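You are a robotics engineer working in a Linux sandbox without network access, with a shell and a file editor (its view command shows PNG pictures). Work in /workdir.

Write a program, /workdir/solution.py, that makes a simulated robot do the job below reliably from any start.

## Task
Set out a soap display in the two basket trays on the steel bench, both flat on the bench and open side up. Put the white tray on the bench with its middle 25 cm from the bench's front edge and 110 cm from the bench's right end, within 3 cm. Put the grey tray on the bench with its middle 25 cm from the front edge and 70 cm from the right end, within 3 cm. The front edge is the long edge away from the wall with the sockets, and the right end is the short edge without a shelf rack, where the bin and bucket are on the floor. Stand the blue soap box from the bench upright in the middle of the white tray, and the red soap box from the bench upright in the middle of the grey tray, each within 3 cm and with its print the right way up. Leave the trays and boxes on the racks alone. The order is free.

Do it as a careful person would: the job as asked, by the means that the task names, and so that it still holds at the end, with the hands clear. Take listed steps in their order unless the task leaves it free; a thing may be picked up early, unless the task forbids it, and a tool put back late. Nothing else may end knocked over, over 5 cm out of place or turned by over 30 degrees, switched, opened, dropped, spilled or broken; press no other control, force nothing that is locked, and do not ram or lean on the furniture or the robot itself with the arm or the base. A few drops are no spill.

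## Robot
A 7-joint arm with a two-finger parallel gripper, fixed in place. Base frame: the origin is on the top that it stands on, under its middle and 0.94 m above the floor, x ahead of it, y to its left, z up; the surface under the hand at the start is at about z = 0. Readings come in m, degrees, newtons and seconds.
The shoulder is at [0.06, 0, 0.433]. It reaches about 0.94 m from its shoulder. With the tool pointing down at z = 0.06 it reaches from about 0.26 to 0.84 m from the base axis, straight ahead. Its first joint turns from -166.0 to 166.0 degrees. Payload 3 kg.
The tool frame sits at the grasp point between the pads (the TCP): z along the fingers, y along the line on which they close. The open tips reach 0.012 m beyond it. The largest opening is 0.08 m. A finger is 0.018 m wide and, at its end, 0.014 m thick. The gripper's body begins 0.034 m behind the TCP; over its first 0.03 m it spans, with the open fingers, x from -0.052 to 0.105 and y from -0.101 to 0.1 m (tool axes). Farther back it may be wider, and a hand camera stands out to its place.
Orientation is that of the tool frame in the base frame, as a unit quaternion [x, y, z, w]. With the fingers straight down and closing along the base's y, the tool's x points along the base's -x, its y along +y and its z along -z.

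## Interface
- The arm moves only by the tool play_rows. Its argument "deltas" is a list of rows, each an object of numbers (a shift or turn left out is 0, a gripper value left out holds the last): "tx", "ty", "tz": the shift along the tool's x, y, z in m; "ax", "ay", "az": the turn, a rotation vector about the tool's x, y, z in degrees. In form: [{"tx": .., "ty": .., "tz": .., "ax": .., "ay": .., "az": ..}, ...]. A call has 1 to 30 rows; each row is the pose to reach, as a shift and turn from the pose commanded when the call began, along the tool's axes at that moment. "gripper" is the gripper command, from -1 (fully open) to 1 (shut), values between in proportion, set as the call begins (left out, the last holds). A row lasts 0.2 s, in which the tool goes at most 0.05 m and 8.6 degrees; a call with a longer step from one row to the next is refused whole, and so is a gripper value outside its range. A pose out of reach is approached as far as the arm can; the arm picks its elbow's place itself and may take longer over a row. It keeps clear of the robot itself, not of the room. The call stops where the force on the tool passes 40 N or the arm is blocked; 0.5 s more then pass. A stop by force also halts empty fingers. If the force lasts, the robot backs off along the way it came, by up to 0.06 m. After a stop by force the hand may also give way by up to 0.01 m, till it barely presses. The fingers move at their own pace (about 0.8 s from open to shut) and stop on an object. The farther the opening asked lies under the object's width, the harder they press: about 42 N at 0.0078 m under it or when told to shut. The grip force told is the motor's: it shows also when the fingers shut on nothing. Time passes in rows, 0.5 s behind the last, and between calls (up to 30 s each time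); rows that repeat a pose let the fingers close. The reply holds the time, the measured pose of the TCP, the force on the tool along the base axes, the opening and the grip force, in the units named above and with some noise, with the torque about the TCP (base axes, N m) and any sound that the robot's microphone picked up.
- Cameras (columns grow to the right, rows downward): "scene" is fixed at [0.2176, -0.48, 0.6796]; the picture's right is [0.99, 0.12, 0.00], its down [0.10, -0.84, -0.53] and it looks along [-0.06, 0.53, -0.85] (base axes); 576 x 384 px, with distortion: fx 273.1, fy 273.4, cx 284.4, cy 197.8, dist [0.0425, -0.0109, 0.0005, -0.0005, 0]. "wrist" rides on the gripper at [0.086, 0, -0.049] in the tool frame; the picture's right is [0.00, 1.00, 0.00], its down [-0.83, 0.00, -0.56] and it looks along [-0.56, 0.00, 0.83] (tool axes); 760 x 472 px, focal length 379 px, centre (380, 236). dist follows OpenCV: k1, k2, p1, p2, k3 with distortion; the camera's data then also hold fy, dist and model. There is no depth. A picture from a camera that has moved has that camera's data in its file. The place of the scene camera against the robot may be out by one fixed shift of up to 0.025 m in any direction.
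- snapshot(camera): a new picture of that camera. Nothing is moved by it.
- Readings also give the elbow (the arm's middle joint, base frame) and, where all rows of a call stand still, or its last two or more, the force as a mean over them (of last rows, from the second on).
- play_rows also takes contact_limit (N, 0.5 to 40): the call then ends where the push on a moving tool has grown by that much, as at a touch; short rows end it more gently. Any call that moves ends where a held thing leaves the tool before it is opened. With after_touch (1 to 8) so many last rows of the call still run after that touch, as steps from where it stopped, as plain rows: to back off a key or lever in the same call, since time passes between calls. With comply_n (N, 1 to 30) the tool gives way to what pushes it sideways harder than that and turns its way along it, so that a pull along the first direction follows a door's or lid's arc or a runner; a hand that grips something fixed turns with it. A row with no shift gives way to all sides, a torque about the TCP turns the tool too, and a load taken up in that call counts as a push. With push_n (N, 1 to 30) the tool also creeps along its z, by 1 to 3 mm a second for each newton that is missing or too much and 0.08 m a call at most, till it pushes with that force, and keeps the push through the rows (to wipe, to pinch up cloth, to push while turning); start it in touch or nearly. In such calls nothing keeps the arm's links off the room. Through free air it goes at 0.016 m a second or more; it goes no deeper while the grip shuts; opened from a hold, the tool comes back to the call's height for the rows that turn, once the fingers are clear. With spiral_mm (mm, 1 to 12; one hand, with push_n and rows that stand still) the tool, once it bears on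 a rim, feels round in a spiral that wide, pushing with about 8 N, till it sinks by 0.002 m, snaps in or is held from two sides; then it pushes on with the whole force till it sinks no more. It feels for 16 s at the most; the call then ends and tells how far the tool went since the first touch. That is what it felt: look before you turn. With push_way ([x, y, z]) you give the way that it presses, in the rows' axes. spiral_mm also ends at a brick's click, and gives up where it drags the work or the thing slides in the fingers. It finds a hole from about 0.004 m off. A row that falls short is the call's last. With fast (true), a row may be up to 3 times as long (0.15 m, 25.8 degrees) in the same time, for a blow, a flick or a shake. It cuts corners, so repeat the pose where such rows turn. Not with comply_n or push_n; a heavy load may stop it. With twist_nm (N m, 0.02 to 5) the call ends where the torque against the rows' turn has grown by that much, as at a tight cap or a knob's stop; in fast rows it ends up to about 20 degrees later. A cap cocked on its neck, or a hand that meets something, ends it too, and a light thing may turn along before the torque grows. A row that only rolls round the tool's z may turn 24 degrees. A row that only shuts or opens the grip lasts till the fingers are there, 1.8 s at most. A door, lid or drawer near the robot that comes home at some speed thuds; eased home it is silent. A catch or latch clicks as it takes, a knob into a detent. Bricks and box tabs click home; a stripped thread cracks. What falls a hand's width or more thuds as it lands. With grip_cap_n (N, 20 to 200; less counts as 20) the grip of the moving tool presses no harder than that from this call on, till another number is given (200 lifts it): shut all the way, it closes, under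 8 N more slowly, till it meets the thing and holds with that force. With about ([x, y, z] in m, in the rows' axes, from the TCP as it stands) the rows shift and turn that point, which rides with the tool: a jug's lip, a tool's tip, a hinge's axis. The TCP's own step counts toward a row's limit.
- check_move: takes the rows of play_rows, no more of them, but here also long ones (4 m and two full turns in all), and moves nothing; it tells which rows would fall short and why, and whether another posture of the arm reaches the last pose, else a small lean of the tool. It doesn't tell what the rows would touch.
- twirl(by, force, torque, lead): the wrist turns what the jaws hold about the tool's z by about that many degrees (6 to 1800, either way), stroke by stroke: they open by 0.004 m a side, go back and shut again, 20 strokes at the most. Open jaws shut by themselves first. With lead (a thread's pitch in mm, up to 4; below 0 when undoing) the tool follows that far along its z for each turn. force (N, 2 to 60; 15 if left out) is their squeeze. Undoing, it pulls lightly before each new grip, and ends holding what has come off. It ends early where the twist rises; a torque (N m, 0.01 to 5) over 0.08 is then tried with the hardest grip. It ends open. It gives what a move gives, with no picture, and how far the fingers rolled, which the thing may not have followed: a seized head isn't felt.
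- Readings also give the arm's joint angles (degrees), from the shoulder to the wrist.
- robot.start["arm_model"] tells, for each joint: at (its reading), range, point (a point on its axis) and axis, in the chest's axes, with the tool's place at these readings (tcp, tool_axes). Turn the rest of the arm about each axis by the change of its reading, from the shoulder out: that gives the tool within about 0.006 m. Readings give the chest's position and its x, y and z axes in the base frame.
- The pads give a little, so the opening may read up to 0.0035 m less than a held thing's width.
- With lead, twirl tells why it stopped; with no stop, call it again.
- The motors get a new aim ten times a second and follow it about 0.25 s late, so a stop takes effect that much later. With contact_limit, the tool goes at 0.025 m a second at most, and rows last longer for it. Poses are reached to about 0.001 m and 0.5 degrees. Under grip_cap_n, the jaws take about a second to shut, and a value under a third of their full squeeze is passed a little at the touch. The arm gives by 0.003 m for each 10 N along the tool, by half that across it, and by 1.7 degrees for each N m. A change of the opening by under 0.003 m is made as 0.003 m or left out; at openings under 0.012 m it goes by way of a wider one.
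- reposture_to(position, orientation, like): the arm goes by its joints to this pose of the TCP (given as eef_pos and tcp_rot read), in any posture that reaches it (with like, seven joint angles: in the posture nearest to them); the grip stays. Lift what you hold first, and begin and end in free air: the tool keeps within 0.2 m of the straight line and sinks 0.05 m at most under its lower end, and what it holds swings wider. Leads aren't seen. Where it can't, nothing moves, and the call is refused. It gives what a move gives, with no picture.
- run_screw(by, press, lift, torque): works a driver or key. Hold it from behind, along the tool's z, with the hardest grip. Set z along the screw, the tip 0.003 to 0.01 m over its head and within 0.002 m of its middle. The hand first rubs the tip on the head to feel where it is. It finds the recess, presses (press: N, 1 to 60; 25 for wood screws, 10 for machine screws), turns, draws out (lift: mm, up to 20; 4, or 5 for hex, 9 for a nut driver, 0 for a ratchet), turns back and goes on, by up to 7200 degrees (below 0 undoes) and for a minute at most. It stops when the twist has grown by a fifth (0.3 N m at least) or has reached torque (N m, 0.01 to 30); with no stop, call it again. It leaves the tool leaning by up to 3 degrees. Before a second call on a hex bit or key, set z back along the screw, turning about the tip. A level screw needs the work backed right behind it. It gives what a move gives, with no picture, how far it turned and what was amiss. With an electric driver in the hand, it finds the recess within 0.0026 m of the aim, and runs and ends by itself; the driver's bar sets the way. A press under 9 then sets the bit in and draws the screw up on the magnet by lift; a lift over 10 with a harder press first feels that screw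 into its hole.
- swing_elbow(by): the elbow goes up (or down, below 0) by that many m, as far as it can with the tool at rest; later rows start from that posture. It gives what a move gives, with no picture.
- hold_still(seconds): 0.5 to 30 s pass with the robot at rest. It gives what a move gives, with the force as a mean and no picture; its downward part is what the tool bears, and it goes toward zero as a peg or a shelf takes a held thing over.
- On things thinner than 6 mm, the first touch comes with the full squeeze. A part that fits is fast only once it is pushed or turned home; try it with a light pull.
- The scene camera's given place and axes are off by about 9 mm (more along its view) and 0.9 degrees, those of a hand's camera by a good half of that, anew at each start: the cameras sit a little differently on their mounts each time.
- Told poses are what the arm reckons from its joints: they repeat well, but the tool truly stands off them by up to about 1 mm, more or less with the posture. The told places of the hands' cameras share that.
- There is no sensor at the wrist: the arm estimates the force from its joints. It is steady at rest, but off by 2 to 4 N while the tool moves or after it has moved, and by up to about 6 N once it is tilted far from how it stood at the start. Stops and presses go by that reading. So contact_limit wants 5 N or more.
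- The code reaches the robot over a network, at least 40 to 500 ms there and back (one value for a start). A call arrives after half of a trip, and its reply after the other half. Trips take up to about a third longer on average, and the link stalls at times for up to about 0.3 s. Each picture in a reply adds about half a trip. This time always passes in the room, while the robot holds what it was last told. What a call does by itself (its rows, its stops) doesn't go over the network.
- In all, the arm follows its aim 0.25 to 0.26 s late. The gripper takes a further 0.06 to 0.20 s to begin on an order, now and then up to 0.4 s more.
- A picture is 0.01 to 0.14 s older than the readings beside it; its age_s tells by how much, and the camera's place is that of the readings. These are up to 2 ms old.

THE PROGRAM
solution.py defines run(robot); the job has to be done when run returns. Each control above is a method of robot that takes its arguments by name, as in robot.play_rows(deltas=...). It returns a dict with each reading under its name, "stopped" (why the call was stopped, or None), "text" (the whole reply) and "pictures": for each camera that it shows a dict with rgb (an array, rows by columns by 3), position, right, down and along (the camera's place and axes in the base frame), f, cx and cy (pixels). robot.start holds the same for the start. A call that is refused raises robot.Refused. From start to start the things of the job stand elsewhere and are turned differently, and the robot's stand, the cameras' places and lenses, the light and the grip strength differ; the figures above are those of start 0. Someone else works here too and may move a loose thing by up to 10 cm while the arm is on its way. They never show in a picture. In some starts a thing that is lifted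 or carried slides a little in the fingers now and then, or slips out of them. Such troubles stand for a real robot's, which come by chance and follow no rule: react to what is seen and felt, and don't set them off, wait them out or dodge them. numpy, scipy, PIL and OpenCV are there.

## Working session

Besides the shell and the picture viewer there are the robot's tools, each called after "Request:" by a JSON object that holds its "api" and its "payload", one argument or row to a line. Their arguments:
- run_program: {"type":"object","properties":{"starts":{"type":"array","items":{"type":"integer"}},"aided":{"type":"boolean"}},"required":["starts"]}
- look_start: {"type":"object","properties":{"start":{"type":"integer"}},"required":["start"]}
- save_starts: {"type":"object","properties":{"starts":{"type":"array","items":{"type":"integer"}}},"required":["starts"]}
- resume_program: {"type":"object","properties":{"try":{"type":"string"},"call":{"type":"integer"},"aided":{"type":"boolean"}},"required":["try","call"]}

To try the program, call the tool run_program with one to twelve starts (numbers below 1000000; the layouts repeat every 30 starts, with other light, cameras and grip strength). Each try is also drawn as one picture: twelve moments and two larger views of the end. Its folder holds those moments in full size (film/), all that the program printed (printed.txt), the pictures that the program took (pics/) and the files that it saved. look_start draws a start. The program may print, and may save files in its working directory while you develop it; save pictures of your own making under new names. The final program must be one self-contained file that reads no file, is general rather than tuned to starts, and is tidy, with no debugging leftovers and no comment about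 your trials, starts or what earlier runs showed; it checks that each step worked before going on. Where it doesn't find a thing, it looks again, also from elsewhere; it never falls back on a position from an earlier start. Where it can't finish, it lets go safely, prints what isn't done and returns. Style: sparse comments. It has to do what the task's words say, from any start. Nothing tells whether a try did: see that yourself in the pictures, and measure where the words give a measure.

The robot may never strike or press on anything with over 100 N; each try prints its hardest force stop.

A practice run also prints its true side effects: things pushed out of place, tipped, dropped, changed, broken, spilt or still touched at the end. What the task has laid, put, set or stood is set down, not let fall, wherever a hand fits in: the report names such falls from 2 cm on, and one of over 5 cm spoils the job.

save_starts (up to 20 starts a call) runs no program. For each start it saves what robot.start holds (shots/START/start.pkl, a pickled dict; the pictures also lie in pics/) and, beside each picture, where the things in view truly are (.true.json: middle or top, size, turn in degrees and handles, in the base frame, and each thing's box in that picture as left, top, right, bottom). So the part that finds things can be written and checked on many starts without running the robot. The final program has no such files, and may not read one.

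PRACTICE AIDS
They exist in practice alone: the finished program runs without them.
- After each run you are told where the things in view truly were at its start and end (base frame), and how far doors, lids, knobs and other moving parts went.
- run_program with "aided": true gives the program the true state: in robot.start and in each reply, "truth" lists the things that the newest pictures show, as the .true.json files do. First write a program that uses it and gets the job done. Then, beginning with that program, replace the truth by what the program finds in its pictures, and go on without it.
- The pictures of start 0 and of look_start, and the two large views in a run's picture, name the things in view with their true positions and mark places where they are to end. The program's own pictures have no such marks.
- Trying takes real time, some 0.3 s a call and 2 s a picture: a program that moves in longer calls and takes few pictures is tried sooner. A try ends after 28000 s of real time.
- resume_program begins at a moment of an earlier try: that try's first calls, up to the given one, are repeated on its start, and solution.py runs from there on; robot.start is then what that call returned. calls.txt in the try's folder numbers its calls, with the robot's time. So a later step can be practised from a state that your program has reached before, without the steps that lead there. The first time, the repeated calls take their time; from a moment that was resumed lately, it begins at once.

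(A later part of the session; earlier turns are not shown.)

```bash
cd /workdir; ls; ls dev parts; cat parts/c_bench.py
```

```text
dev
parts
pics
runs
shots
solution.py
start0
view
dev:
_all.py
benchaug.py
beside.py
build.sh
cands.py
cands0.pkl
cands1.pkl
cands2.py
cands3.py
cands4.py
cands5.py
cands6.py
caug_bright0.pkl
caug_bright1.pkl
caug_dark0.pkl
caug_dark1.pkl
caug_plain0.pkl
caug_plain1.pkl
caug_soft0.pkl
caug_soft1.pkl
cfit0.pkl
cfit1.pkl
collect.py
data.py
drop.py
e2e.py
extreme.py
f1.py
f2.py
f3.py
f4.py
f5.py
fallen.py
front0.pkl
front1.pkl
frontb0.pkl
frontb1.pkl
lib.py
mont.py
montage.py
o.sh
prep.py
prep0.pkl
prep1.pkl
r1.py
r2.py
replay.py
s.sh
sc.py
sep.py
seq.py
seq0.pkl
seq1.pkl
seq2.py
stats.py
stuck.py
t1.py
t10.py
t11.py
t12.py
t13.py
t14.py
t15.py
t16.py
t2.py
t3.py
t4.py
t5.py
t6.py
t7.py
t8.py
t9.py
v0.py

parts:
a_head.py
b_vision.py
c_bench.py
d_arm.py
e_plan.py
f_job.py
z_debug.py
# ---------------------------------------------------------------- the bench

def floor_beyond(edge, views):
    """How well the views agree on what lies just beyond the edge, if it is taken to be the floor."""
    grid = plane_grid(edge, np.arange(edge.span[0] - 0.8, edge.span[1] + 0.8, 0.008),
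                      np.arange(-1.4, 0.0, 0.008), FLOOR_Z)
    total, squares, count = np.zeros((3,) + grid.shape[:2])
    for view in views:
        crossing = edge.local(view.p + (grid - view.p) * view.p[2] / (view.p[2] - FLOOR_Z))
        seen = view.shows(grid) & (crossing[..., 1] < -0.01) & (crossing[..., 1] > -0.5)
        seen = cv2.erode(seen.astype(np.uint8), np.ones((11, 11)))
        light = sample(view.tone, view.project(grid))[..., 0]
        detail = np.clip(blur(light, 1.2) - blur(light, 2.5), -0.01, 0.01) * seen
        total, squares, count = total + detail, squares + detail ** 2, count + seen
    return float(np.sum(total ** 2 - squares) / (np.sum((count - 1) * squares) + 0.002))


def find_front(views):
    """The longest straight edge at bench height that has the floor, and not the wall, beyond it."""
    cell = 0.007
    grid = plane_grid(Body(np.zeros(3), np.eye(3)), np.arange(-0.6, 1.4, cell), np.arange(-1.3, 1.3, cell), 0.0)
    field = direction_field(views, grid)
    strength = np.linalg.norm(field, axis=2)
    clear = strength > 0.2
    points, strength = grid[clear], strength[clear]
    normal = np.degrees(np.arctan2(field[clear, 1], field[clear, 0])) / 2
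    lines = []
    for angle in np.arange(0, 360, 0.5):
        along = np.abs(wrap(normal - angle, 180)) < 8
        offset = points[along] @ turn("z", angle)[:, 0]
        votes, bins = np.histogram(offset, np.arange(0.0, 1.0, cell), weights=strength[along])
        votes = np.convolve(votes, [0.5, 1, 0.5], "same")
        lines.append((votes.max(), angle, bins[votes.argmax()] + cell / 2))
    edges = []
    for votes, angle, offset in sorted(lines, reverse=True):
        if len(edges) < 4 and all(abs(wrap(angle - e.yaw + 90)) > 15 for _, e in edges):
            edge = Edge(turn("z", angle)[:, 0] * offset, turn("z", angle + 90))
            local = edge.local(points)
            on_it = (np.abs(local[:, 1]) < 1.5 * cell) & (np.abs(wrap(normal - angle, 180)) < 8)
            if on_it.sum() > 50:
                edge = replace(edge, span=tuple(np.percentile(local[on_it, 0], (1, 99))))
                edges.append((votes * np.clip(floor_beyond(edge, views), 0.03, 0.5), edge))
    if not edges:
        return None
    edge = fit(max(edges, key=lambda e: e[0])[1], views, reaches=(0.015, 0.008, 0.005, 0.003))
    return edge if edge.quality > 0.35 and np.ptp(edge.span) > 0.6 else None


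def find_right_end(front, views):
    """The bench's frame, from where its bluish top gives way to wall and floor on the right; None if not in view."""
    cell = 0.005
    xs, ys = np.arange(-1.0, 2.0, cell), np.arange(-0.1, 0.65, cell)
    grid = plane_grid(front, xs, ys, 0.0)
    count = sum(v.shows(grid).astype(np.float32) for v in views)
    tone = sum(sample(v.tone, v.project(grid)) * v.shows(grid)[..., None] for v in views)
    blueness = (tone[..., 2] / 2.0 - tone[..., 1] / 1.5) / np.maximum(count, 1)
    known = (count > 0) & (np.linalg.norm(grid, axis=2) > 0.25)
    known_front = known & (xs > front.span[0]) & (xs < front.span[1])
    inner, outer = known_front & (ys > 0.02)[:, None], known_front & (ys < -0.03)[:, None]
    if not inner.any() or not outer.any():
        return None
    top, floor = np.percentile(blueness[inner], 65), np.median(blueness[outer])
    known &= (ys > 0.02)[:, None]
    share = (blueness - floor) / max(top - floor, 0.03)
    is_top = np.clip((share - 0.55) * 5, -1, 1) * (known & (blueness < top + 0.25))
    end = np.argmax(np.cumsum(is_top.sum(axis=0)))
    if xs[end] < 0 or -is_top[:, end + 4:end + 24].sum() * cell ** 2 < 0.012:
        return None
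    across = (np.maximum(direction_field(views, grid)[..., 0], 0) * known).sum(axis=0)
    end += np.argmax(across[end - 8:end + 9]) - 8
    bench = Bench(front.world([xs[end], 0, 0]), front.R, span=(front.span[0] - xs[end], -0.02))
    above = [v for v in views if bench.local(v.p)[1] > 0.02]
    return fit(bench, above or views) if across[end] * cell > 0.12 else None
```

```bash
cd /workdir; cat parts/f_job.py
```

```text
# ---------------------------------------------------------------- the job

class Job:
    def __init__(self, robot):
        self.arm = Arm(robot)
        self.bench = None
        self.scene = None
        self.set_down = set()
        self.failed = []
        self.doubted = np.zeros(3)

    def view_of(self, target, bearing, back, z):
        """A picture of the target from `back` metres off, looking `bearing` degrees to the left of straight out."""
        way = turn("z", azimuth(target) + bearing)[:, 0]
        angle = azimuth(target - back * way)
        radius = np.clip(flat_distance(target - back * way, SHOULDER), 0.35, 0.62 if z > 0.4 else 0.68)
        toward = target - around_shoulder(angle, radius, 0) + 0.09 * way
        roll = np.clip(wrap(heading(toward + 0.1 * way) - angle), -100, 100)
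        ahead = toward @ turn("z", angle + roll)[:, 0]
        return self.arm.look_from(angle, radius, z, roll, np.clip(heading([z + 0.05, ahead]) - 27, -28, 25))

    def recalibrate(self, views, things=()):
        known = self.arm.camera_offset
        self.arm.camera_offset = calibrate(views, things, np.zeros(6) if known is None else known)
        for view in views:
            view.mask_fingers(10)

    def survey_front(self):
        sweeps = (((40, 0.36, 0.58, 0, -14), (20, 0.42, 0.50, 55, -18), (0, 0.45, 0.60, 0, -10),
                   (-20, 0.42, 0.50, -55, -18), (-40, 0.36, 0.58, 0, -14)),
                  ((-45, 0.45, 0.55, -25, -5), (-10, 0.55, 0.50, 40, -10), (10, 0.55, 0.50, -40, -10),
                   (45, 0.45, 0.55, 25, -5)))
        views = []
        for sweep in sweeps:
            order = 1 if azimuth(self.arm.pose[0]) * sweep[0][0] > 0 else -1
            views += [self.arm.look_from(*pose) for pose in sweep[::order]]
            self.recalibrate(views)
            if front := find_front(views):
                return front, views
        raise Trouble("the bench's front edge was not found")

    def survey_end(self, front, views):
        """Looks for the right end close by and far off; first where the front edge suggests that it is."""
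        right = front.yaw
        near = ((right + 108, 0.40, 0.55, -70, -12), (right + 98, 0.36, 0.50, -15, -25), (right + 115, 0.42, 0.60, -95, -5))
        far = ((right + 15, 0.62, 0.55, 0, 15), (right + 4, 0.60, 0.48, 15, 20), (right + 22, 0.58, 0.62, -20, 10))
        groups = [[(wrap(angle), *rest) for angle, *rest in group if abs(wrap(angle)) < 125] for group in (near, far)]
        ahead = front.span[1] - front.local(SHOULDER)[0] > 0.5
        for group in groups[::-1] if ahead else groups:
            for count, pose in enumerate(group, 1):
                views.append(self.arm.look_from(*pose))
                if count >= 2 and (bench := find_right_end(front, views)):
                    return bench
        raise Trouble("the bench's right end was not found")

    def survey(self):
        front, views = self.survey_front()
        self.bench = self.survey_end(front, views)
        middle = self.work_area()
        views += [self.view_of(middle.p, bearing, 0.05, 0.52) for bearing in (80, -80)]
        views += self.overviews(0)
        self.recalibrate(views)
        self.bench = fit(self.bench, views)
        self.look_round(views[-4:])
        self.recalibrate(views, [self.bench, *self.scene.things.values()])
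        front = fit(Edge(self.bench.p, self.bench.R, span=self.bench.span), views)
        self.bench = find_right_end(front, views) or fit(self.bench, views)
        self.look_round(views[-4:])

    def work_area(self):
        return Body(np.mean([self.bench.goal(c).p for c in PLACES], axis=0) + self.bench.R @ [0, 0.05, 0], self.bench.R)

    def overviews(self, variant):
        """One picture over each tray's place; each variant looks from elsewhere, so that glare falls elsewhere."""
        bearing, back, z = ((0, 0.14, 0.52), (-60, 0.14, 0.56), (45, 0.22, 0.46))[variant]
        places = [self.bench.goal(c).p + self.bench.R @ [0, 0.03, 0] for c in PLACES]
        places.sort(key=lambda p: flat_distance(p, self.arm.pose[0]))
        return [self.view_of(p, bearing, back, z) for p in places]

    def look_round(self, views=None):
        """Finds both trays and both boxes afresh, looking again from elsewhere if one is missing."""
        area, self.scene = self.work_area(), None
        views = views or self.overviews(0)
        for variant in (1, 2, None):
            trays = find_trays(views, area, (0.45, 0.25))[:2]
            boxes = {n: find_box(views, n, painted_spots(views, n, area, (0.6, 0.32)), trays) for n in TRAY_OF}
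            boxes = {n: box for n, box in boxes.items() if box and box.quality > (0.56 if variant else 0.42)}
            if len(trays) == 2 and len(boxes) == 2:
                break
            if variant is None:
                missing = [f"the {n} box" for n in TRAY_OF if n not in boxes] + ["a tray"] * (len(trays) < 2)
                raise Trouble("could not find " + " and ".join(missing))
            views = views[-2:] + self.overviews(variant)
        trays = sorted((fit(t, views, boxes.values()) for t in trays), key=lambda t: -whiteness(t, views))
        boxes = {n: self.with_its_top(box, views, trays) for n, box in boxes.items()}
        self.scene = Scene(self.bench, {"white": trays[0], "grey": trays[1], **boxes}, self.failed)

    def with_its_top(self, box, views, trays):
        """Tells a box's printed top from its plain bottom, from close by where that is in doubt."""
        if abs(box.R[2, 1]) > 0.7 or (box.upright and print_on(box, 1, views, trays) > PRINTED):
            return box
        across = heading(box.R[:, 2]) - azimuth(box.p)
        bearings = (-90, 0, 90) if box.upright else (across, across + 180)
        views = [self.view_of(at_height(box.p, 0), bearing, 0.16 if box.upright else 0.21, 0.32) for bearing in bearings]
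        top, bottom = (print_on(box, side, views, trays) for side in (1, -1))
        if top and bottom:
            right = top > bottom
        else:
            right = top > PRINTED if top else bottom < PRINTED
        return box if right else replace(box, R=box.R @ turn("x", 180))

    def close_in(self, step):
        """Hovers by the grip and takes a close look. False if the thing is no longer there."""
        thing = step.path[0]
        p, R = step.grip.on(thing)
        back = max(step.grip.depth + 0.031, (p[2] - 0.106) / R[2, 2])
        if not self.arm.travel(p - back * R[:, 2], R, gripper=gripper_value(step.grip.opening)):
            self.failed.append((p, R))
            return False
        # A stretch of rim tells only where it lies between the fingers.
        freedom, in_view = (np.r_[R[:2, 1], 0, 0, 0, 0][None], 0.06) if step.name in PLACES else (ON_THE_FLAT, 0.5)
        seen = fit(thing, [self.arm.look()], self.scene.others(step.name), freedom, in_view=in_view)
        if seen.quality > 0.55 and np.linalg.norm(step.grip.on(seen)[0] - p) < 0.01:
            self.scene.things[step.name] = seen
            return True
        found_there_again = np.linalg.norm(self.doubted - thing.p) < 0.006
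        self.doubted = thing.p
        return found_there_again

    def holding(self, step):
        """Whether the fingers hold the thing, and nothing else with it."""
        width = step.grip.width
        return max(0.001, width - 0.006) < self.arm.gap < width + (0.005 if step.name in PLACES else 0.001)

    def take(self, step):
        """Feels its way to the grip and shuts the fingers. Gives the grip as it turned out, or None."""
        thing = self.scene.things[step.name]
        p, R = step.grip.on(thing)
        stages = [self.arm.pose] + [(p - d * R[:, 2], R) for d in (step.grip.depth + 0.018, step.grip.depth + 0.007, 0)]
        self.arm.follow([pose for a, b, pace in zip(stages, stages[1:], (0.005, 0.002, 0.005))
                         for pose in straight(a, b, pace)], contact_limit=8)
        short = float((p - self.arm.pose[0]) @ R[:, 2])
        if short < max(0.005, step.grip.depth - 0.008):
            self.arm.grip(0.0)
            if self.holding(step):
                return replace(step.grip, p=step.grip.p - short * step.grip.R[:, 2])
        self.failed.append((p, R))
        return None

    def let_go(self, opening):
        self.arm.grip(opening)
        p, R = self.arm.pose
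        self.arm.line(p - 0.065 * R[:, 2], step=0.015)

    def carry(self, step, poses):
        return self.arm.follow(through([self.arm.pose] + poses, 0.02)) and self.holding(step) and self.arm.is_at(*poses[-1])

    def lower(self, step, poses):
        """Takes the box down along the poses till it bears. False if it was lost, or rests on something high."""
        standing = poses[-1][0][2]
        self.arm.follow(through([self.arm.pose] + poses[:-1], 0.005), contact_limit=8)
        for limit in (6, 9):
            if self.holding(step) and self.arm.pose[0][2] > standing + 0.005:
                self.arm.line(at_height(self.arm.pose[0], standing - 0.012), step=0.003, contact_limit=limit)
        return self.holding(step) and self.arm.pose[0][2] < standing + 0.035

    def move_box(self, step):
        start = step.path[0]
        shift = np.r_[self.scene.things[step.name].p - start.p, 0, 0, 0]
        path = [place.nudged(shift) if flat_distance(place.p, start.p) < 0.001 else place for place in step.path]
        descent = len(path) - np.argmax([round(place.bottom, 3) for place in path[::-1]])
        self.set_down.discard(step.name)
        if not (grip := self.take(step)):
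            return
        poses = [grip.on(place) for place in path]
        if self.carry(step, poses[1:descent]) and self.lower(step, poses[descent:]):
            if start.upright:
                self.set_down.add(step.name)
        elif self.holding(step):
            self.failed.append(poses[-1])
            reached = 1 + np.argmin([np.linalg.norm(p - self.arm.pose[0]) for p, _ in poses[1:-1]])
            if not (self.carry(step, poses[reached:0:-1]) and self.lower(step, poses[:1])) and self.holding(step):
                self.put_down()

    def put_down(self):
        self.arm.line(at_height(self.arm.pose[0], 0.03), step=0.004, contact_limit=8)

    def slide(self, step):
        if grip := self.take(step):
            path = self.scene.things[step.name].way_to(step.path[-1], 0.008, 1.5)
            if not self.arm.follow([grip.on(place) for place in path], contact_limit=20):
                self.failed.append(self.arm.pose)

    def waiting(self, within=0.014):
        return [n for n in TRAY_OF if n not in self.set_down or not self.scene.box_placed(n, within)]

    def work(self):
        self.survey()
        for _ in range(50):
            if not self.waiting() and all(self.scene.tray_placed(n, 0.01) for n in PLACES):
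                return
            step = next_step(self.scene, self.waiting())
            if step is None and not self.failed:
                raise Trouble("no safe move is left")
            if step is None:
                self.failed.clear()
            elif self.close_in(step):
                (self.slide if step.name in PLACES else self.move_box)(step)
                self.let_go(step.grip.opening)
            self.look_round()

    def stand_clear(self):
        """Sets down whatever is still held and takes the hand away."""
        if self.arm.reading["gripper_force"] > 10:
            if self.arm.gap > 0.03:
                self.put_down()
            self.let_go(min(0.08, self.arm.gap + 0.03))
        self.arm.withdraw()

    def left_undone(self):
        if self.scene is None:
            return ["the display is not set out, or could not be checked"]
        return ([f"the {n} tray is not in its place" for n in PLACES if not self.scene.tray_placed(n, 0.02)]
                + [f"the {n} box has not been stood in the middle of the {TRAY_OF[n]} tray" for n in self.waiting(0.026)])


def run(robot):
    job = Job(robot)
    try:
        job.work()
    except Exception as reason:  # whatever went wrong, the hand has to let go safely
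        print(f"Stopped: {reason!r}")
    job.stand_clear()
    left = job.left_undone()
    print("Not done: " + "; ".join(left) if left else "Done: both trays are in place, each with its box upright in the middle.")
```

```bash
cd /workdir; cat parts/a_head.py parts/b_vision.py
```

```text
"""Soap display: stand each soap box in its tray, then slide the trays to their places on the bench."""
import itertools
from dataclasses import dataclass, replace
from functools import partial

import cv2
import numpy as np
from scipy.optimize import least_squares
from scipy.spatial.transform import Rotation

# The job: tray middles as (from the right end, from the front edge), and the tray that each box goes in.
PLACES = {"white": (1.10, 0.25), "grey": (0.70, 0.25)}
TRAY_OF = {"blue": "white", "red": "grey"}

BOX_HALF = np.array([0.065, 0.030, 0.0375])
PRINTED = 0.033  # the contrast from which a face counts as lettered
TRAY_HALF = np.array([0.177, 0.147])
TRAY_CORNER, RIM_WIDTH = 0.048, 0.006
RIM_Z, HANDLE_Z, TRAY_FLOOR_Z = 0.063, 0.077, 0.003
FLOOR_Z = -0.94
BACK_ROW_Y, BACK_ROW_Z = 0.58, 0.22  # the strip along the wall is taken by other things

SHOULDER = np.array([0.06, 0.0, 0.433])
UPPER_ARM, FOREARM, FOREARM_KINK, WRIST_OFFSET, HAND_LENGTH = 0.3266, 0.3928, 0.212, 0.088, 0.207
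MID_ROLL = 40.0  # the hand's roll with the last joint in the middle of its range
UP = np.array([0.0, 0.0, 1.0])
TOOL_DOWN = np.diag([-1.0, 1.0, -1.0])
STAND_MIDDLE, STAND_HALF, STAND_TOP = np.array([-0.025, 0.0]), np.array([0.175, 0.132]), 0.1

ON_THE_FLAT = np.eye(6)[[0, 1, 5]]  # the freedoms of a thing that rests on the bench


class Trouble(Exception):
    """The job cannot go on."""


# ---------------------------------------------------------------- geometry

def turn(axis, degrees):
    c, s = np.cos(np.radians(degrees)), np.sin(np.radians(degrees))
    i, j = {"x": (1, 2), "y": (2, 0), "z": (0, 1)}[axis]
    R = np.eye(3)
    R[i, i], R[i, j], R[j, i], R[j, j] = c, -s, s, c
    return R


def wrap(degrees, period=360.0):
    return (degrees + period / 2) % period - period / 2


def heading(v):
    return float(np.degrees(np.arctan2(v[1], v[0])))


def unit(v):
    return v / (np.linalg.norm(v, axis=-1, keepdims=True) + 1e-12)


def dot(a, b):
    return np.sum(a * b, axis=-1, keepdims=True)


def at_height(p, z):
    return np.array([p[0], p[1], z])


def flat_distance(a, b):
    return float(np.hypot(a[0] - b[0], a[1] - b[1]))


def angle_between(Ra, Rb):
    return float(np.degrees(Rotation.from_matrix(Ra.T @ Rb).magnitude()))


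def blend(Ra, Rb, t):
    return Ra @ Rotation.from_rotvec(Rotation.from_matrix(Ra.T @ Rb).as_rotvec() * t).as_matrix()


def rounded_distance(xy, half, radius):
    """Signed distance from a rounded rectangle round the origin."""
    q = np.abs(xy) - half + radius
    return np.linalg.norm(np.maximum(q, 0), axis=-1) + np.minimum(q.max(axis=-1), 0) - radius


def tray_rim(step=0.008):
    """Points and tangents of the rim's outer edge, with the raised handle at each end."""
    a, b = TRAY_HALF - TRAY_CORNER
    arc = np.linspace(0, np.pi / 2, 10)[1:-1]
    side = np.linspace(0, b, round(b / step))[1:]
    quarter = np.vstack([np.c_[np.full(len(side), TRAY_HALF[0]), side],
                         np.c_[a + TRAY_CORNER * np.cos(arc), b + TRAY_CORNER * np.sin(arc)],
                         np.c_[np.linspace(a, step / 2, round(a / step)), np.full(round(a / step), TRAY_HALF[1])]])
    half = np.vstack([[[TRAY_HALF[0], 0]], quarter, quarter[::-1] * [-1, 1]])
    xy = np.vstack([half, -half])
    bulge = np.cos(np.pi / 2 * np.minimum(np.abs(xy[:, 1]) / 0.082, 1)) ** 1.2
    points = np.c_[xy[:, 0] + np.sign(xy[:, 0]) * 0.004 * bulge, xy[:, 1], RIM_Z + (HANDLE_Z - RIM_Z) * bulge]
    return points, unit(np.roll(points, -1, 0) - np.roll(points, 1, 0))


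def box_edges(step=0.005):
    """Points and tangents of a box's edges, and the normals of the two faces that meet there."""
    points, tangents, normals = [], [], []
    for k, si, sj in itertools.product(range(3), (-1, 1), (-1, 1)):
        along, ni, nj = np.eye(3)[k], si * np.eye(3)[(k + 1) % 3], sj * np.eye(3)[(k + 2) % 3]
        span = BOX_HALF[k] - 0.004
        for t in np.linspace(-span, span, round(2 * span / step)):
            points.append((ni + nj) * (BOX_HALF - 0.0003) + t * along)
            tangents.append(along)
            normals.append((ni, nj))
    return np.array(points), np.array(tangents), np.array(normals)


RIM_POINTS, RIM_TANGENTS = tray_rim()
EDGE_POINTS, EDGE_TANGENTS, EDGE_NORMALS = box_edges()


@dataclass
class Body:
    p: np.ndarray
    R: np.ndarray
    quality: float = 0.0

    @property
    def yaw(self):
        return heading(self.R[:, 0])

    def world(self, points):
        return np.asarray(points) @ self.R.T + self.p

    def local(self, points):
        return (np.asarray(points) - self.p) @ self.R

    def placed(self, xy, yaw):
        return replace(self, p=at_height(xy, self.p[2]), R=turn("z", yaw - self.yaw) @ self.R)

    def way_to(self, target, step, degrees):
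        n = 2 + int(max(flat_distance(self.p, target.p) / step, angle_between(self.R, target.R) / degrees))
        return [replace(self, p=self.p + (target.p - self.p) * t, R=blend(self.R, target.R, t)) for t in np.linspace(0, 1, n)]

    def nudged(self, step):
        """Moved by a shift and a rotation vector (radians), both along the base's axes."""
        return replace(self, p=self.p + step[:3], R=Rotation.from_rotvec(step[3:]).as_matrix() @ self.R)


@dataclass
class Edge(Body):
    """A stretch of the bench's front edge, along x, with the bench on its +y side."""
    span: tuple = (-1.0, 1.0)

    def outline(self, eye):
        x = np.arange(*self.span, 0.01)
        return self.world(np.c_[x, 0 * x, 0 * x]), np.tile(self.R[:, 0], (len(x), 1))


class Bench(Edge):
    """Origin at the front right corner, x to the right, y toward the wall."""

    def outline(self, eye):
        front, along = super().outline(eye)
        y = np.arange(0.02, 0.7, 0.005)
        return (np.vstack([front, self.world(np.c_[0 * y, y, 0 * y])]),
                np.vstack([along, np.tile(self.R[:, 1], (len(y), 1))]))

    def goal(self, colour):
        from_end, from_front = PLACES[colour]
        return Tray(self.world([-from_end, from_front, 0.0]), self.R)


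class Tray(Body):
    def outline(self, eye):
        return self.world(RIM_POINTS), RIM_TANGENTS @ self.R.T

    def distance(self, points):
        return rounded_distance(self.local(points)[..., :2], TRAY_HALF, TRAY_CORNER)

    def gap(self, points):
        """How far the points keep from its slanted wall."""
        local = self.local(points)
        distance = rounded_distance(local[..., :2], TRAY_HALF, TRAY_CORNER)
        top = np.where(np.abs(local[..., 1]) < 0.075, HANDLE_Z, RIM_Z)
        inset = 0.004 + 0.33 * np.maximum(RIM_Z - local[..., 2], 0)
        return np.maximum(np.maximum(distance, -distance - inset), local[..., 2] - top)

    def hides(self, points, eye):
        at_rim = points + (eye - points) * np.maximum(RIM_Z - points[..., 2:], 0) / (eye[2] - points[..., 2:])
        return (self.distance(points) < -0.005) != (self.distance(at_rim) < -0.005)


class Box(Body):
    """x along its length, y across its front and back, z toward its printed top."""

    def outline(self, eye):
        facing = np.einsum("nkc,nc->nk", EDGE_NORMALS, unit(self.local(eye) - EDGE_POINTS))
        seen = facing.max(axis=1) > 0.05
        return self.world(EDGE_POINTS[seen]), EDGE_TANGENTS[seen] @ self.R.T

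    def gap(self, points):
        return rounded_distance(self.local(points), BOX_HALF, 0.0)

    def hides(self, points, eye):
        start, ray = self.local(eye), self.local(points) - self.local(eye)
        ends = (np.array([-1, 1])[:, None, None] * (BOX_HALF + 0.003) - start) / (ray + 1e-12)
        enter, leave = ends.min(axis=0).max(axis=1), ends.max(axis=0).min(axis=1)
        return (enter < leave) & (enter < 1)

    def resting(self, z):
        """The same box with its lowest point at that height."""
        return replace(self, p=at_height(self.p, z + np.abs(self.R[2]) @ BOX_HALF))

    def face(self, axis, side, share, step):
        """A grid of points over the middle of a face."""
        i, j = (k for k in range(3) if k != axis)
        a, b = np.meshgrid(*(np.arange(-share * BOX_HALF[k], share * BOX_HALF[k], step) + step / 2 for k in (i, j)))
        return self.p + side * BOX_HALF[axis] * self.R[:, axis] + a[..., None] * self.R[:, i] + b[..., None] * self.R[:, j]

    @property
    def bottom(self):
        return float(self.p[2] - np.abs(self.R[2]) @ BOX_HALF)

    @property
    def upright(self):
        return self.R[2, 2] > 0.98

    @property
    def yaw(self):
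        return heading(self.R[:, 0] if abs(self.R[2, 0]) < 0.7 else self.R[:, 1])


# ---------------------------------------------------------------- pictures

def sample(image, uv):
    uv = np.asarray(uv, np.float32)
    flat = uv.reshape(-1, uv.shape[-2], 2)
    out = cv2.remap(image, flat, None, cv2.INTER_LINEAR, borderMode=cv2.BORDER_CONSTANT)
    return out.reshape(uv.shape[:-1] + image.shape[2:])


def blur(image, sigma):
    return cv2.GaussianBlur(image, (0, 0), sigma)


class View:
    """A picture of the hand camera, with the camera's pose corrected by the calibration."""

    def __init__(self, picture, tcp, tool, gap):
        self.rgb = picture["rgb"]
        self.f = picture["f"]
        self.centre = np.array([picture["cx"], picture["cy"]]) - 0.5
        axes = np.column_stack([picture["right"], picture["down"], picture["along"]])
        self.told = np.array(picture["position"], float), Rotation.from_matrix(axes).as_matrix()
        self.hand = tcp, tool, gap
        self.keypoints, self.paints = None, {}
        r, g, b = cv2.split(np.log(blur(self.rgb.astype(np.float32), 0.8) + 12))
        self.tone = cv2.merge([(r + g + b) / 3, 1.5 * blur(r - g, 0.8), 2.0 * blur(b - g, 0.8)])
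        self.correct(np.zeros(6))
        self.mask_fingers(30)

    def correct(self, offset):
        p, R = self.told
        self.p, self.R = p + R @ offset[:3], R @ Rotation.from_rotvec(offset[3:]).as_matrix()

    def mask_fingers(self, margin):
        tcp, tool, gap = self.hand
        mask = np.zeros(self.rgb.shape[:2], np.uint8)
        mask[3:-3, 3:-3] = 1
        for side in (-1, 1):
            corners = [(x, side * (gap / 2 + y), z) for x in (-0.011, 0.011)
                       for y, z in ((-0.001, 0.013), (0.015, 0.013), (-0.001, -0.03), (0.027, -0.03))]
            hull = cv2.convexHull(self.project(np.array(corners) @ tool.T + tcp).astype(np.int32))
            cv2.fillConvexPoly(mask, hull, 0)
            cv2.polylines(mask, [hull], True, 0, 2 * margin)
        self.mask = mask.astype(np.float32)

    def project(self, points):
        q = (np.asarray(points) - self.p) @ self.R
        return np.where(q[..., 2:] > 0.005, q[..., :2] / np.maximum(q[..., 2:], 0.005) * self.f + self.centre, -1e4)

    def shows(self, points):
        return sample(self.mask, self.project(points)) > 0.99

    def rays(self, uv):
        return unit(np.c_[(uv - self.centre) / self.f, np.ones(len(uv))] @ self.R.T)

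    def paint(self, colour):
        """0 to 1: how red or blue each pixel is, whatever the exposure and cast. Differences of light outlast glare."""
        if not self.paints:
            light = (blur(self.rgb.astype(np.float32), 1.0) / 255) ** 2.2
            coarse = light[::4, ::4] + 1e-4
            r, g, b = cv2.split(light / np.median(coarse / coarse[..., 1:2], axis=(0, 1)).clip(0.6, 1.7) ** 0.85)
            level = np.minimum(g + 0.004, 1.3 * np.percentile(coarse[..., 1], 30))
            for name, excess in (("red", r - 1.4 * np.maximum(g, b)), ("blue", b - np.maximum(g, r))):
                self.paints[name] = np.clip((excess / level - 0.45) / 0.5, 0, 1) * (g < 0.6)
        return self.paints[colour]

    def features(self):
        if self.keypoints is None:
            grey = cv2.createCLAHE(2.0, (4, 4)).apply(cv2.cvtColor(self.rgb, cv2.COLOR_RGB2GRAY))
            sift = cv2.SIFT_create(1500, contrastThreshold=0.02, enable_precise_upscale=True)
            keys, codes = sift.detectAndCompute(grey, self.mask.astype(np.uint8))
            if len(keys) < 2:
                self.keypoints = np.zeros((2, 2)), np.zeros((2, 128), np.float32)
            else:
                self.keypoints = np.array([k.pt for k in keys]), np.sqrt(codes / codes.sum(1, keepdims=True))
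        return self.keypoints


def seen_in(view, points, others):
    return view.shows(points) & ~np.any([other.hides(points, view.p) for other in others], axis=0)


def find_edges(view, points, tangents, reach):
    """The best edge within `reach` pixels across each model point: its pixel, normal, strength and miss."""
    uv = view.project(points)
    along = unit(view.project(points + 0.001 * tangents) - uv)
    normal = along[:, ::-1] * [1, -1]
    steps = np.arange(-np.ceil(reach) - 2, np.ceil(reach) + 3)
    lines = uv[:, None] + steps[:, None] * normal[:, None]
    tone = sum(sample(view.tone, lines + t * along[:, None]) for t in (-1.5, 0, 1.5)) / 3
    slope = np.linalg.norm(tone[:, 2:] - tone[:, :-2], axis=2) / 2
    inner = slope[:, 1:-1]
    peaks = inner * ((inner >= slope[:, :-2]) & (inner >= slope[:, 2:]))
    k = np.argmax(np.sqrt(peaks) * np.exp(-0.5 * (steps[2:-2] / reach) ** 2), axis=1)
    rows = np.arange(len(uv))
    a, b, c = (slope[rows, k + d] for d in range(3))
    miss = steps[2:-2][k] + np.clip(0.5 * (c - a) / np.maximum(2 * b - a - c, 1e-6), -0.5, 0.5)
    found = uv + miss[:, None] * normal
    before, after = (sample(view.tone, found + t * along) for t in (-2.0, 2.0))
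    straight = np.linalg.norm(after - before, axis=1) / 4 < 0.35 * b
    return found, normal, np.clip(peaks[rows, k] / 0.02, 0, 1) * np.where(straight, 1.0, 0.1), miss


def match_outline(thing, view, reach, others=()):
    """Pairs the thing's visible outline (in its own frame) with edges up to `reach` metres off."""
    points, tangents = thing.outline(view.p)
    seen = seen_in(view, points, others)
    if seen.sum() < 8:
        return None
    points, tangents = points[seen], tangents[seen]
    scale = view.f / np.median(np.linalg.norm(points - view.p, axis=1))
    uv, normal, strength, miss = find_edges(view, points, tangents, max(2.0, reach * scale))
    return thing.local(points), uv, normal, strength, miss / max(1.0, 0.0007 * scale), seen.mean(), scale


def outline_error(thing, view, match):
    local, uv, normal, strength = match[:4]
    return strength * np.sum((view.project(thing.world(local)) - uv) * normal, axis=1)


def fit(thing, views, others=(), freedom=ON_THE_FLAT, reaches=(0.008, 0.005, 0.003, 0.002), in_view=0.6):
    """Pulls the thing's outline onto the edges in the views.

    Its quality is the share of the outline that they bear out, less if no view shows `in_view` of it.
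    """
    probes = freedom * np.repeat([1e-4, 1e-3], 3)
    for reach in reaches:
        matches = [(v, m) for v in views if (m := match_outline(thing, v, reach, others))]
        if not matches:
            return replace(thing, quality=0.0)
        error, *moved = (np.concatenate([outline_error(t, v, m) for v, m in matches])
                         for t in [thing] + [thing.nudged(d) for d in probes])
        J = (np.array(moved) - error).T
        spread = np.concatenate([np.full(len(m[0]), max(0.6, 0.3 * reach * m[6])) for _, m in matches])
        step = np.zeros(len(probes))
        for _ in range(5):
            weight = 1 / (spread ** 2 + (error + J @ step) ** 2)
            step = -np.linalg.solve(J.T @ (J * weight[:, None]) + 1e-4 * np.eye(len(step)), J.T @ (weight * error))
        thing = thing.nudged(step @ probes)
    matches = [m for v in views if (m := match_outline(thing, v, 0.002, others))]
    if not matches:
        return replace(thing, quality=0.0)
    support = np.concatenate([m[3] * (np.abs(m[4]) < 1.5) for m in matches])
    return replace(thing, quality=float(support.mean() * min(1.0, max(m[5] for m in matches) / in_view)))


# ---------------------------------------------------------------- hand camera calibration

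def epipolar(a, b, uv_a, uv_b):
    """How far (pixels) matched rays miss each other, and the height at which they meet."""
    ra, rb, base = a.rays(uv_a), b.rays(uv_b), b.p - a.p
    na, nb = np.cross(base, ra), np.cross(base, rb)
    error = a.f * np.sum(na * rb, axis=1) / np.sqrt(np.sum(na ** 2 + nb ** 2, axis=1) + 1e-12)
    cosine = np.sum(ra * rb, axis=1)
    depth = (ra @ base - cosine * (rb @ base)) / (1 - cosine ** 2 + 1e-9)
    return error, a.p[2] + ra[:, 2] * depth


def calibrate(views, things=(), offset=np.zeros(6)):
    """The camera's offset on its mount, from features seen in several views and from outlines of known size."""
    pairs = []
    for a, b in itertools.combinations(views, 2):
        (uv_a, code_a), (uv_b, code_b) = a.features(), b.features()
        good = np.array([(m.queryIdx, m.trainIdx) for m, n in cv2.BFMatcher().knnMatch(code_a, code_b, k=2)
                         if m.distance < 0.75 * n.distance], int).reshape(-1, 2)
        uv_a, uv_b = uv_a[good[:, 0]], uv_b[good[:, 1]]
        error, height = epipolar(a, b, uv_a, uv_b)
        keep = (np.abs(error) < 14) & (height > -0.06) & (height < 0.25)
        if keep.sum() >= 5:
            pairs.append((a, b, uv_a[keep], uv_b[keep]))
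    units = np.r_[[0.004] * 3, [0.008] * 3, [0.004, 0.004, 0.02] * len(things)]
    x = np.r_[offset, np.zeros(3 * len(things))] / units

    def apply(x):
        for view in views:
            view.correct((x * units)[:6])
        return [t.nudged(d @ ON_THE_FLAT) for t, d in zip(things, (x * units)[6:].reshape(-1, 3))]

    def errors(x):
        moved = apply(x)
        return np.concatenate([0.5 * x] + [epipolar(*pair)[0] for pair in pairs]
                              + [0.5 * outline_error(moved[i], v, m) for i, v, m in matches])

    for spread, reach in ((3.0, 0.006), (1.0, 0.004), (0.5, 0.002)):
        matches = [(i, v, m) for i, t in enumerate(apply(x)) for v in views if (m := match_outline(t, v, reach))]
        x = least_squares(errors, x, loss="cauchy", f_scale=spread, max_nfev=15).x
    apply(x)
    return (x * units)[:6]


# ---------------------------------------------------------------- trays and boxes

def plane_grid(frame, xs, ys, z):
    x, y = np.meshgrid(xs, ys)
    return frame.world(np.dstack([x, y, np.full_like(x, z)]))


def direction_field(views, grid):
    """Edge directions on a level plane as (cos 2a, sin 2a), scaled by clearness and averaged over the views."""
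    field, count = np.zeros(grid.shape[:2] + (2,), np.float32), np.zeros(grid.shape[:2], np.float32)
    for view in views:
        uv = view.project(grid)
        seen = cv2.erode((sample(view.mask, uv) > 0.99).astype(np.float32), np.ones((5, 5)))
        tone = blur(sample(view.tone, uv), 0.7)
        gx, gy = cv2.Sobel(tone, -1, 1, 0, scale=1 / 8), cv2.Sobel(tone, -1, 0, 1, scale=1 / 8)
        xx, yy, xy = (gx * gx).sum(2), (gy * gy).sum(2), (gx * gy).sum(2)
        field += np.dstack([xx - yy, 2 * xy]) * (seen / (xx + yy + 0.025 ** 2))[..., None]
        count += seen
    return blur(field / np.maximum(count, 1)[..., None], 0.8)


def scan(field, outline, tangents, cell, yaws, bonus, count):
    """The best few (column, row, yaw, score) for a flat outline in a direction field."""
    radius = int(np.linalg.norm(outline[:, :2], axis=1).max() / cell) + 2
    scores = []
    for yaw in yaws:
        points, along = outline @ turn("z", yaw).T, tangents @ turn("z", yaw).T
        col, row = (np.round(points[:, :2] / cell).astype(int) + radius).T
        double = 2 * np.arctan2(along[:, 1], along[:, 0])
        score = bonus.copy()
        for channel, weights in enumerate((-np.cos(double), -np.sin(double))):
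            kernel = np.zeros((2 * radius + 1,) * 2, np.float32)
            np.add.at(kernel, (row, col), weights / len(outline))
            score += cv2.filter2D(field[..., channel], -1, kernel, borderType=cv2.BORDER_CONSTANT)
        scores.append(score)
    best, which = np.max(scores, axis=0), np.argmax(scores, axis=0)
    rows, cols = np.nonzero((best >= cv2.dilate(best, np.ones((7, 7)))) & (best > 0.08))
    peaks = [(col, row, yaws[which[row, col]], best[row, col]) for row, col in zip(rows, cols)]
    return sorted(peaks, key=lambda peak: -peak[3])[:count]


def find_trays(views, frame, half):
    """Trays whose middles lie within `half` of the frame's origin, the clearest first."""
    cell = 0.003
    xs, ys = (np.arange(-h - 0.22, h + 0.22, cell) for h in half)
    grid = plane_grid(frame, xs, ys, RIM_Z)
    inside = (np.abs(ys)[:, None] <= half[1]) & (np.abs(xs) <= half[0])
    peaks = scan(direction_field(views, grid), RIM_POINTS, RIM_TANGENTS, cell, np.arange(0, 180, 2.5),
                 np.where(inside, 0, -1).astype(np.float32), 6)
    fits = [(fit(Tray(at_height(grid[row, col], 0.0), turn("z", frame.yaw + yaw)), views), score)
            for col, row, yaw, score in peaks]
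    trays = []
    # The scan's score counts against an outline that runs out of the picture, which the quality alone would not.
    for tray, _ in sorted(fits, key=lambda entry: -entry[0].quality * entry[1]):
        if all(flat_distance(tray.p, t.p) > 0.24 for t in trays):
            trays.append(tray)
    return [tray for tray in trays if tray.quality > 0.5]


def whiteness(tray, views):
    """High for the white tray; the grey one is darker and bluer."""
    floor = plane_grid(tray, np.linspace(-0.12, 0.12, 13), np.linspace(-0.1, 0.1, 11), TRAY_FLOOR_Z).reshape(-1, 3)
    return float(np.median(np.concatenate([sample(v.tone, v.project(floor))[v.shows(floor)] for v in views]) @ [1, 0, -1]))


def paint_map(views, colour, grid):
    seen = sum(v.shows(grid).astype(np.float32) for v in views)
    return sum(sample(v.paint(colour) * v.mask, v.project(grid)) for v in views) / np.maximum(seen, 1)


def painted_spots(views, colour, frame, half):
    """Where box-sized patches of that colour lie within `half` of the frame's origin, the plainest first."""
    grid = plane_grid(frame, *(np.arange(-h, h, 0.005) for h in half), 0.05)
    paint = paint_map(views, colour, grid)
    patch = blur(paint, 5) - blur(paint, 14)
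    peaks = (patch >= cv2.dilate(patch, np.ones((21, 21)))) & (patch > 0.015)
    return grid[peaks][np.argsort(-patch[peaks])[:6]]


def painted_share(box, views, colour, trays):
    """How much of what is seen of the box has its colour, leaving out its white back."""
    sums = np.zeros((3, 2, 2))
    for view, axis, side in itertools.product(views, range(3), range(2)):
        points = box.face(axis, 2 * side - 1, 0.95, 0.005)
        facing = (2 * side - 1) * box.R[:, axis] @ unit(view.p - points.mean(axis=(0, 1)))
        if facing > 0.1:
            weight = (facing - 0.1) * seen_in(view, points, trays)
            sums[axis, side] += np.sum(weight * sample(view.paint(colour), view.project(points))), np.sum(weight)
    sums[1, np.argmin(sums[1] @ [1, -0.4])] = 0
    painted, seen = sums.sum(axis=(0, 1))
    return float(painted / (seen + 5))


def fit_box(box, views, colour, trays):
    box = fit(box, views, trays, in_view=0.5)
    share = painted_share(box, views, colour, trays)
    return replace(box, quality=box.quality * min(share / 0.35, 0.75 + 0.25 * share))


def find_box(views, colour, spots, trays):
    """The box of that colour, resting on any face near one of the spots. Its top and bottom may be swapped."""
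    cell = 0.002
    span = np.arange(-0.16, 0.16, cell)
    near = np.hypot(*np.meshgrid(span, span)) < 0.075
    fits = []
    for spot, stance in itertools.product(spots, (np.eye(3), turn("x", 90), turn("y", 90))):
        box = Box(spot, stance).resting(TRAY_FLOOR_Z / 2)
        grid = plane_grid(Body(at_height(spot, 0), np.eye(3)), span, span, 2 * box.p[2] - box.bottom)
        lid = (EDGE_NORMALS @ stance[2]).max(axis=1) > 0.5
        bonus = np.where(near, 0.3 * blur(paint_map(views, colour, grid), 0.018 / cell), -1).astype(np.float32)
        peaks = scan(direction_field(views, grid), EDGE_POINTS[lid] @ stance.T, EDGE_TANGENTS[lid] @ stance.T,
                     cell, np.arange(0, 180, 4.0), bonus, 4)
        fits += [fit_box(box.placed(grid[row, col], box.yaw + yaw), views, colour, trays) for col, row, yaw, _ in peaks]
    return max(fits, key=lambda b: b.quality, default=None)


def print_on(box, side, views, trays):
    """How strong the lettering is on the box's +z or -z face; 0 if no view shows that face well."""
    points = box.face(2, side, 0.65, 0.001)
    strengths = []
    for view in views:
        seen = seen_in(view, points, trays)
        if seen.mean() > 0.6 and side * box.R[:, 2] @ unit(view.p - points.mean(axis=(0, 1))) > 0.4:
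            light = sample(view.tone, view.project(points))[..., 0]
            strengths.append(np.percentile(np.abs(blur(light, 0.7) - blur(light, 3.0))[seen], 70))
    return float(max(strengths, default=0.0))
```

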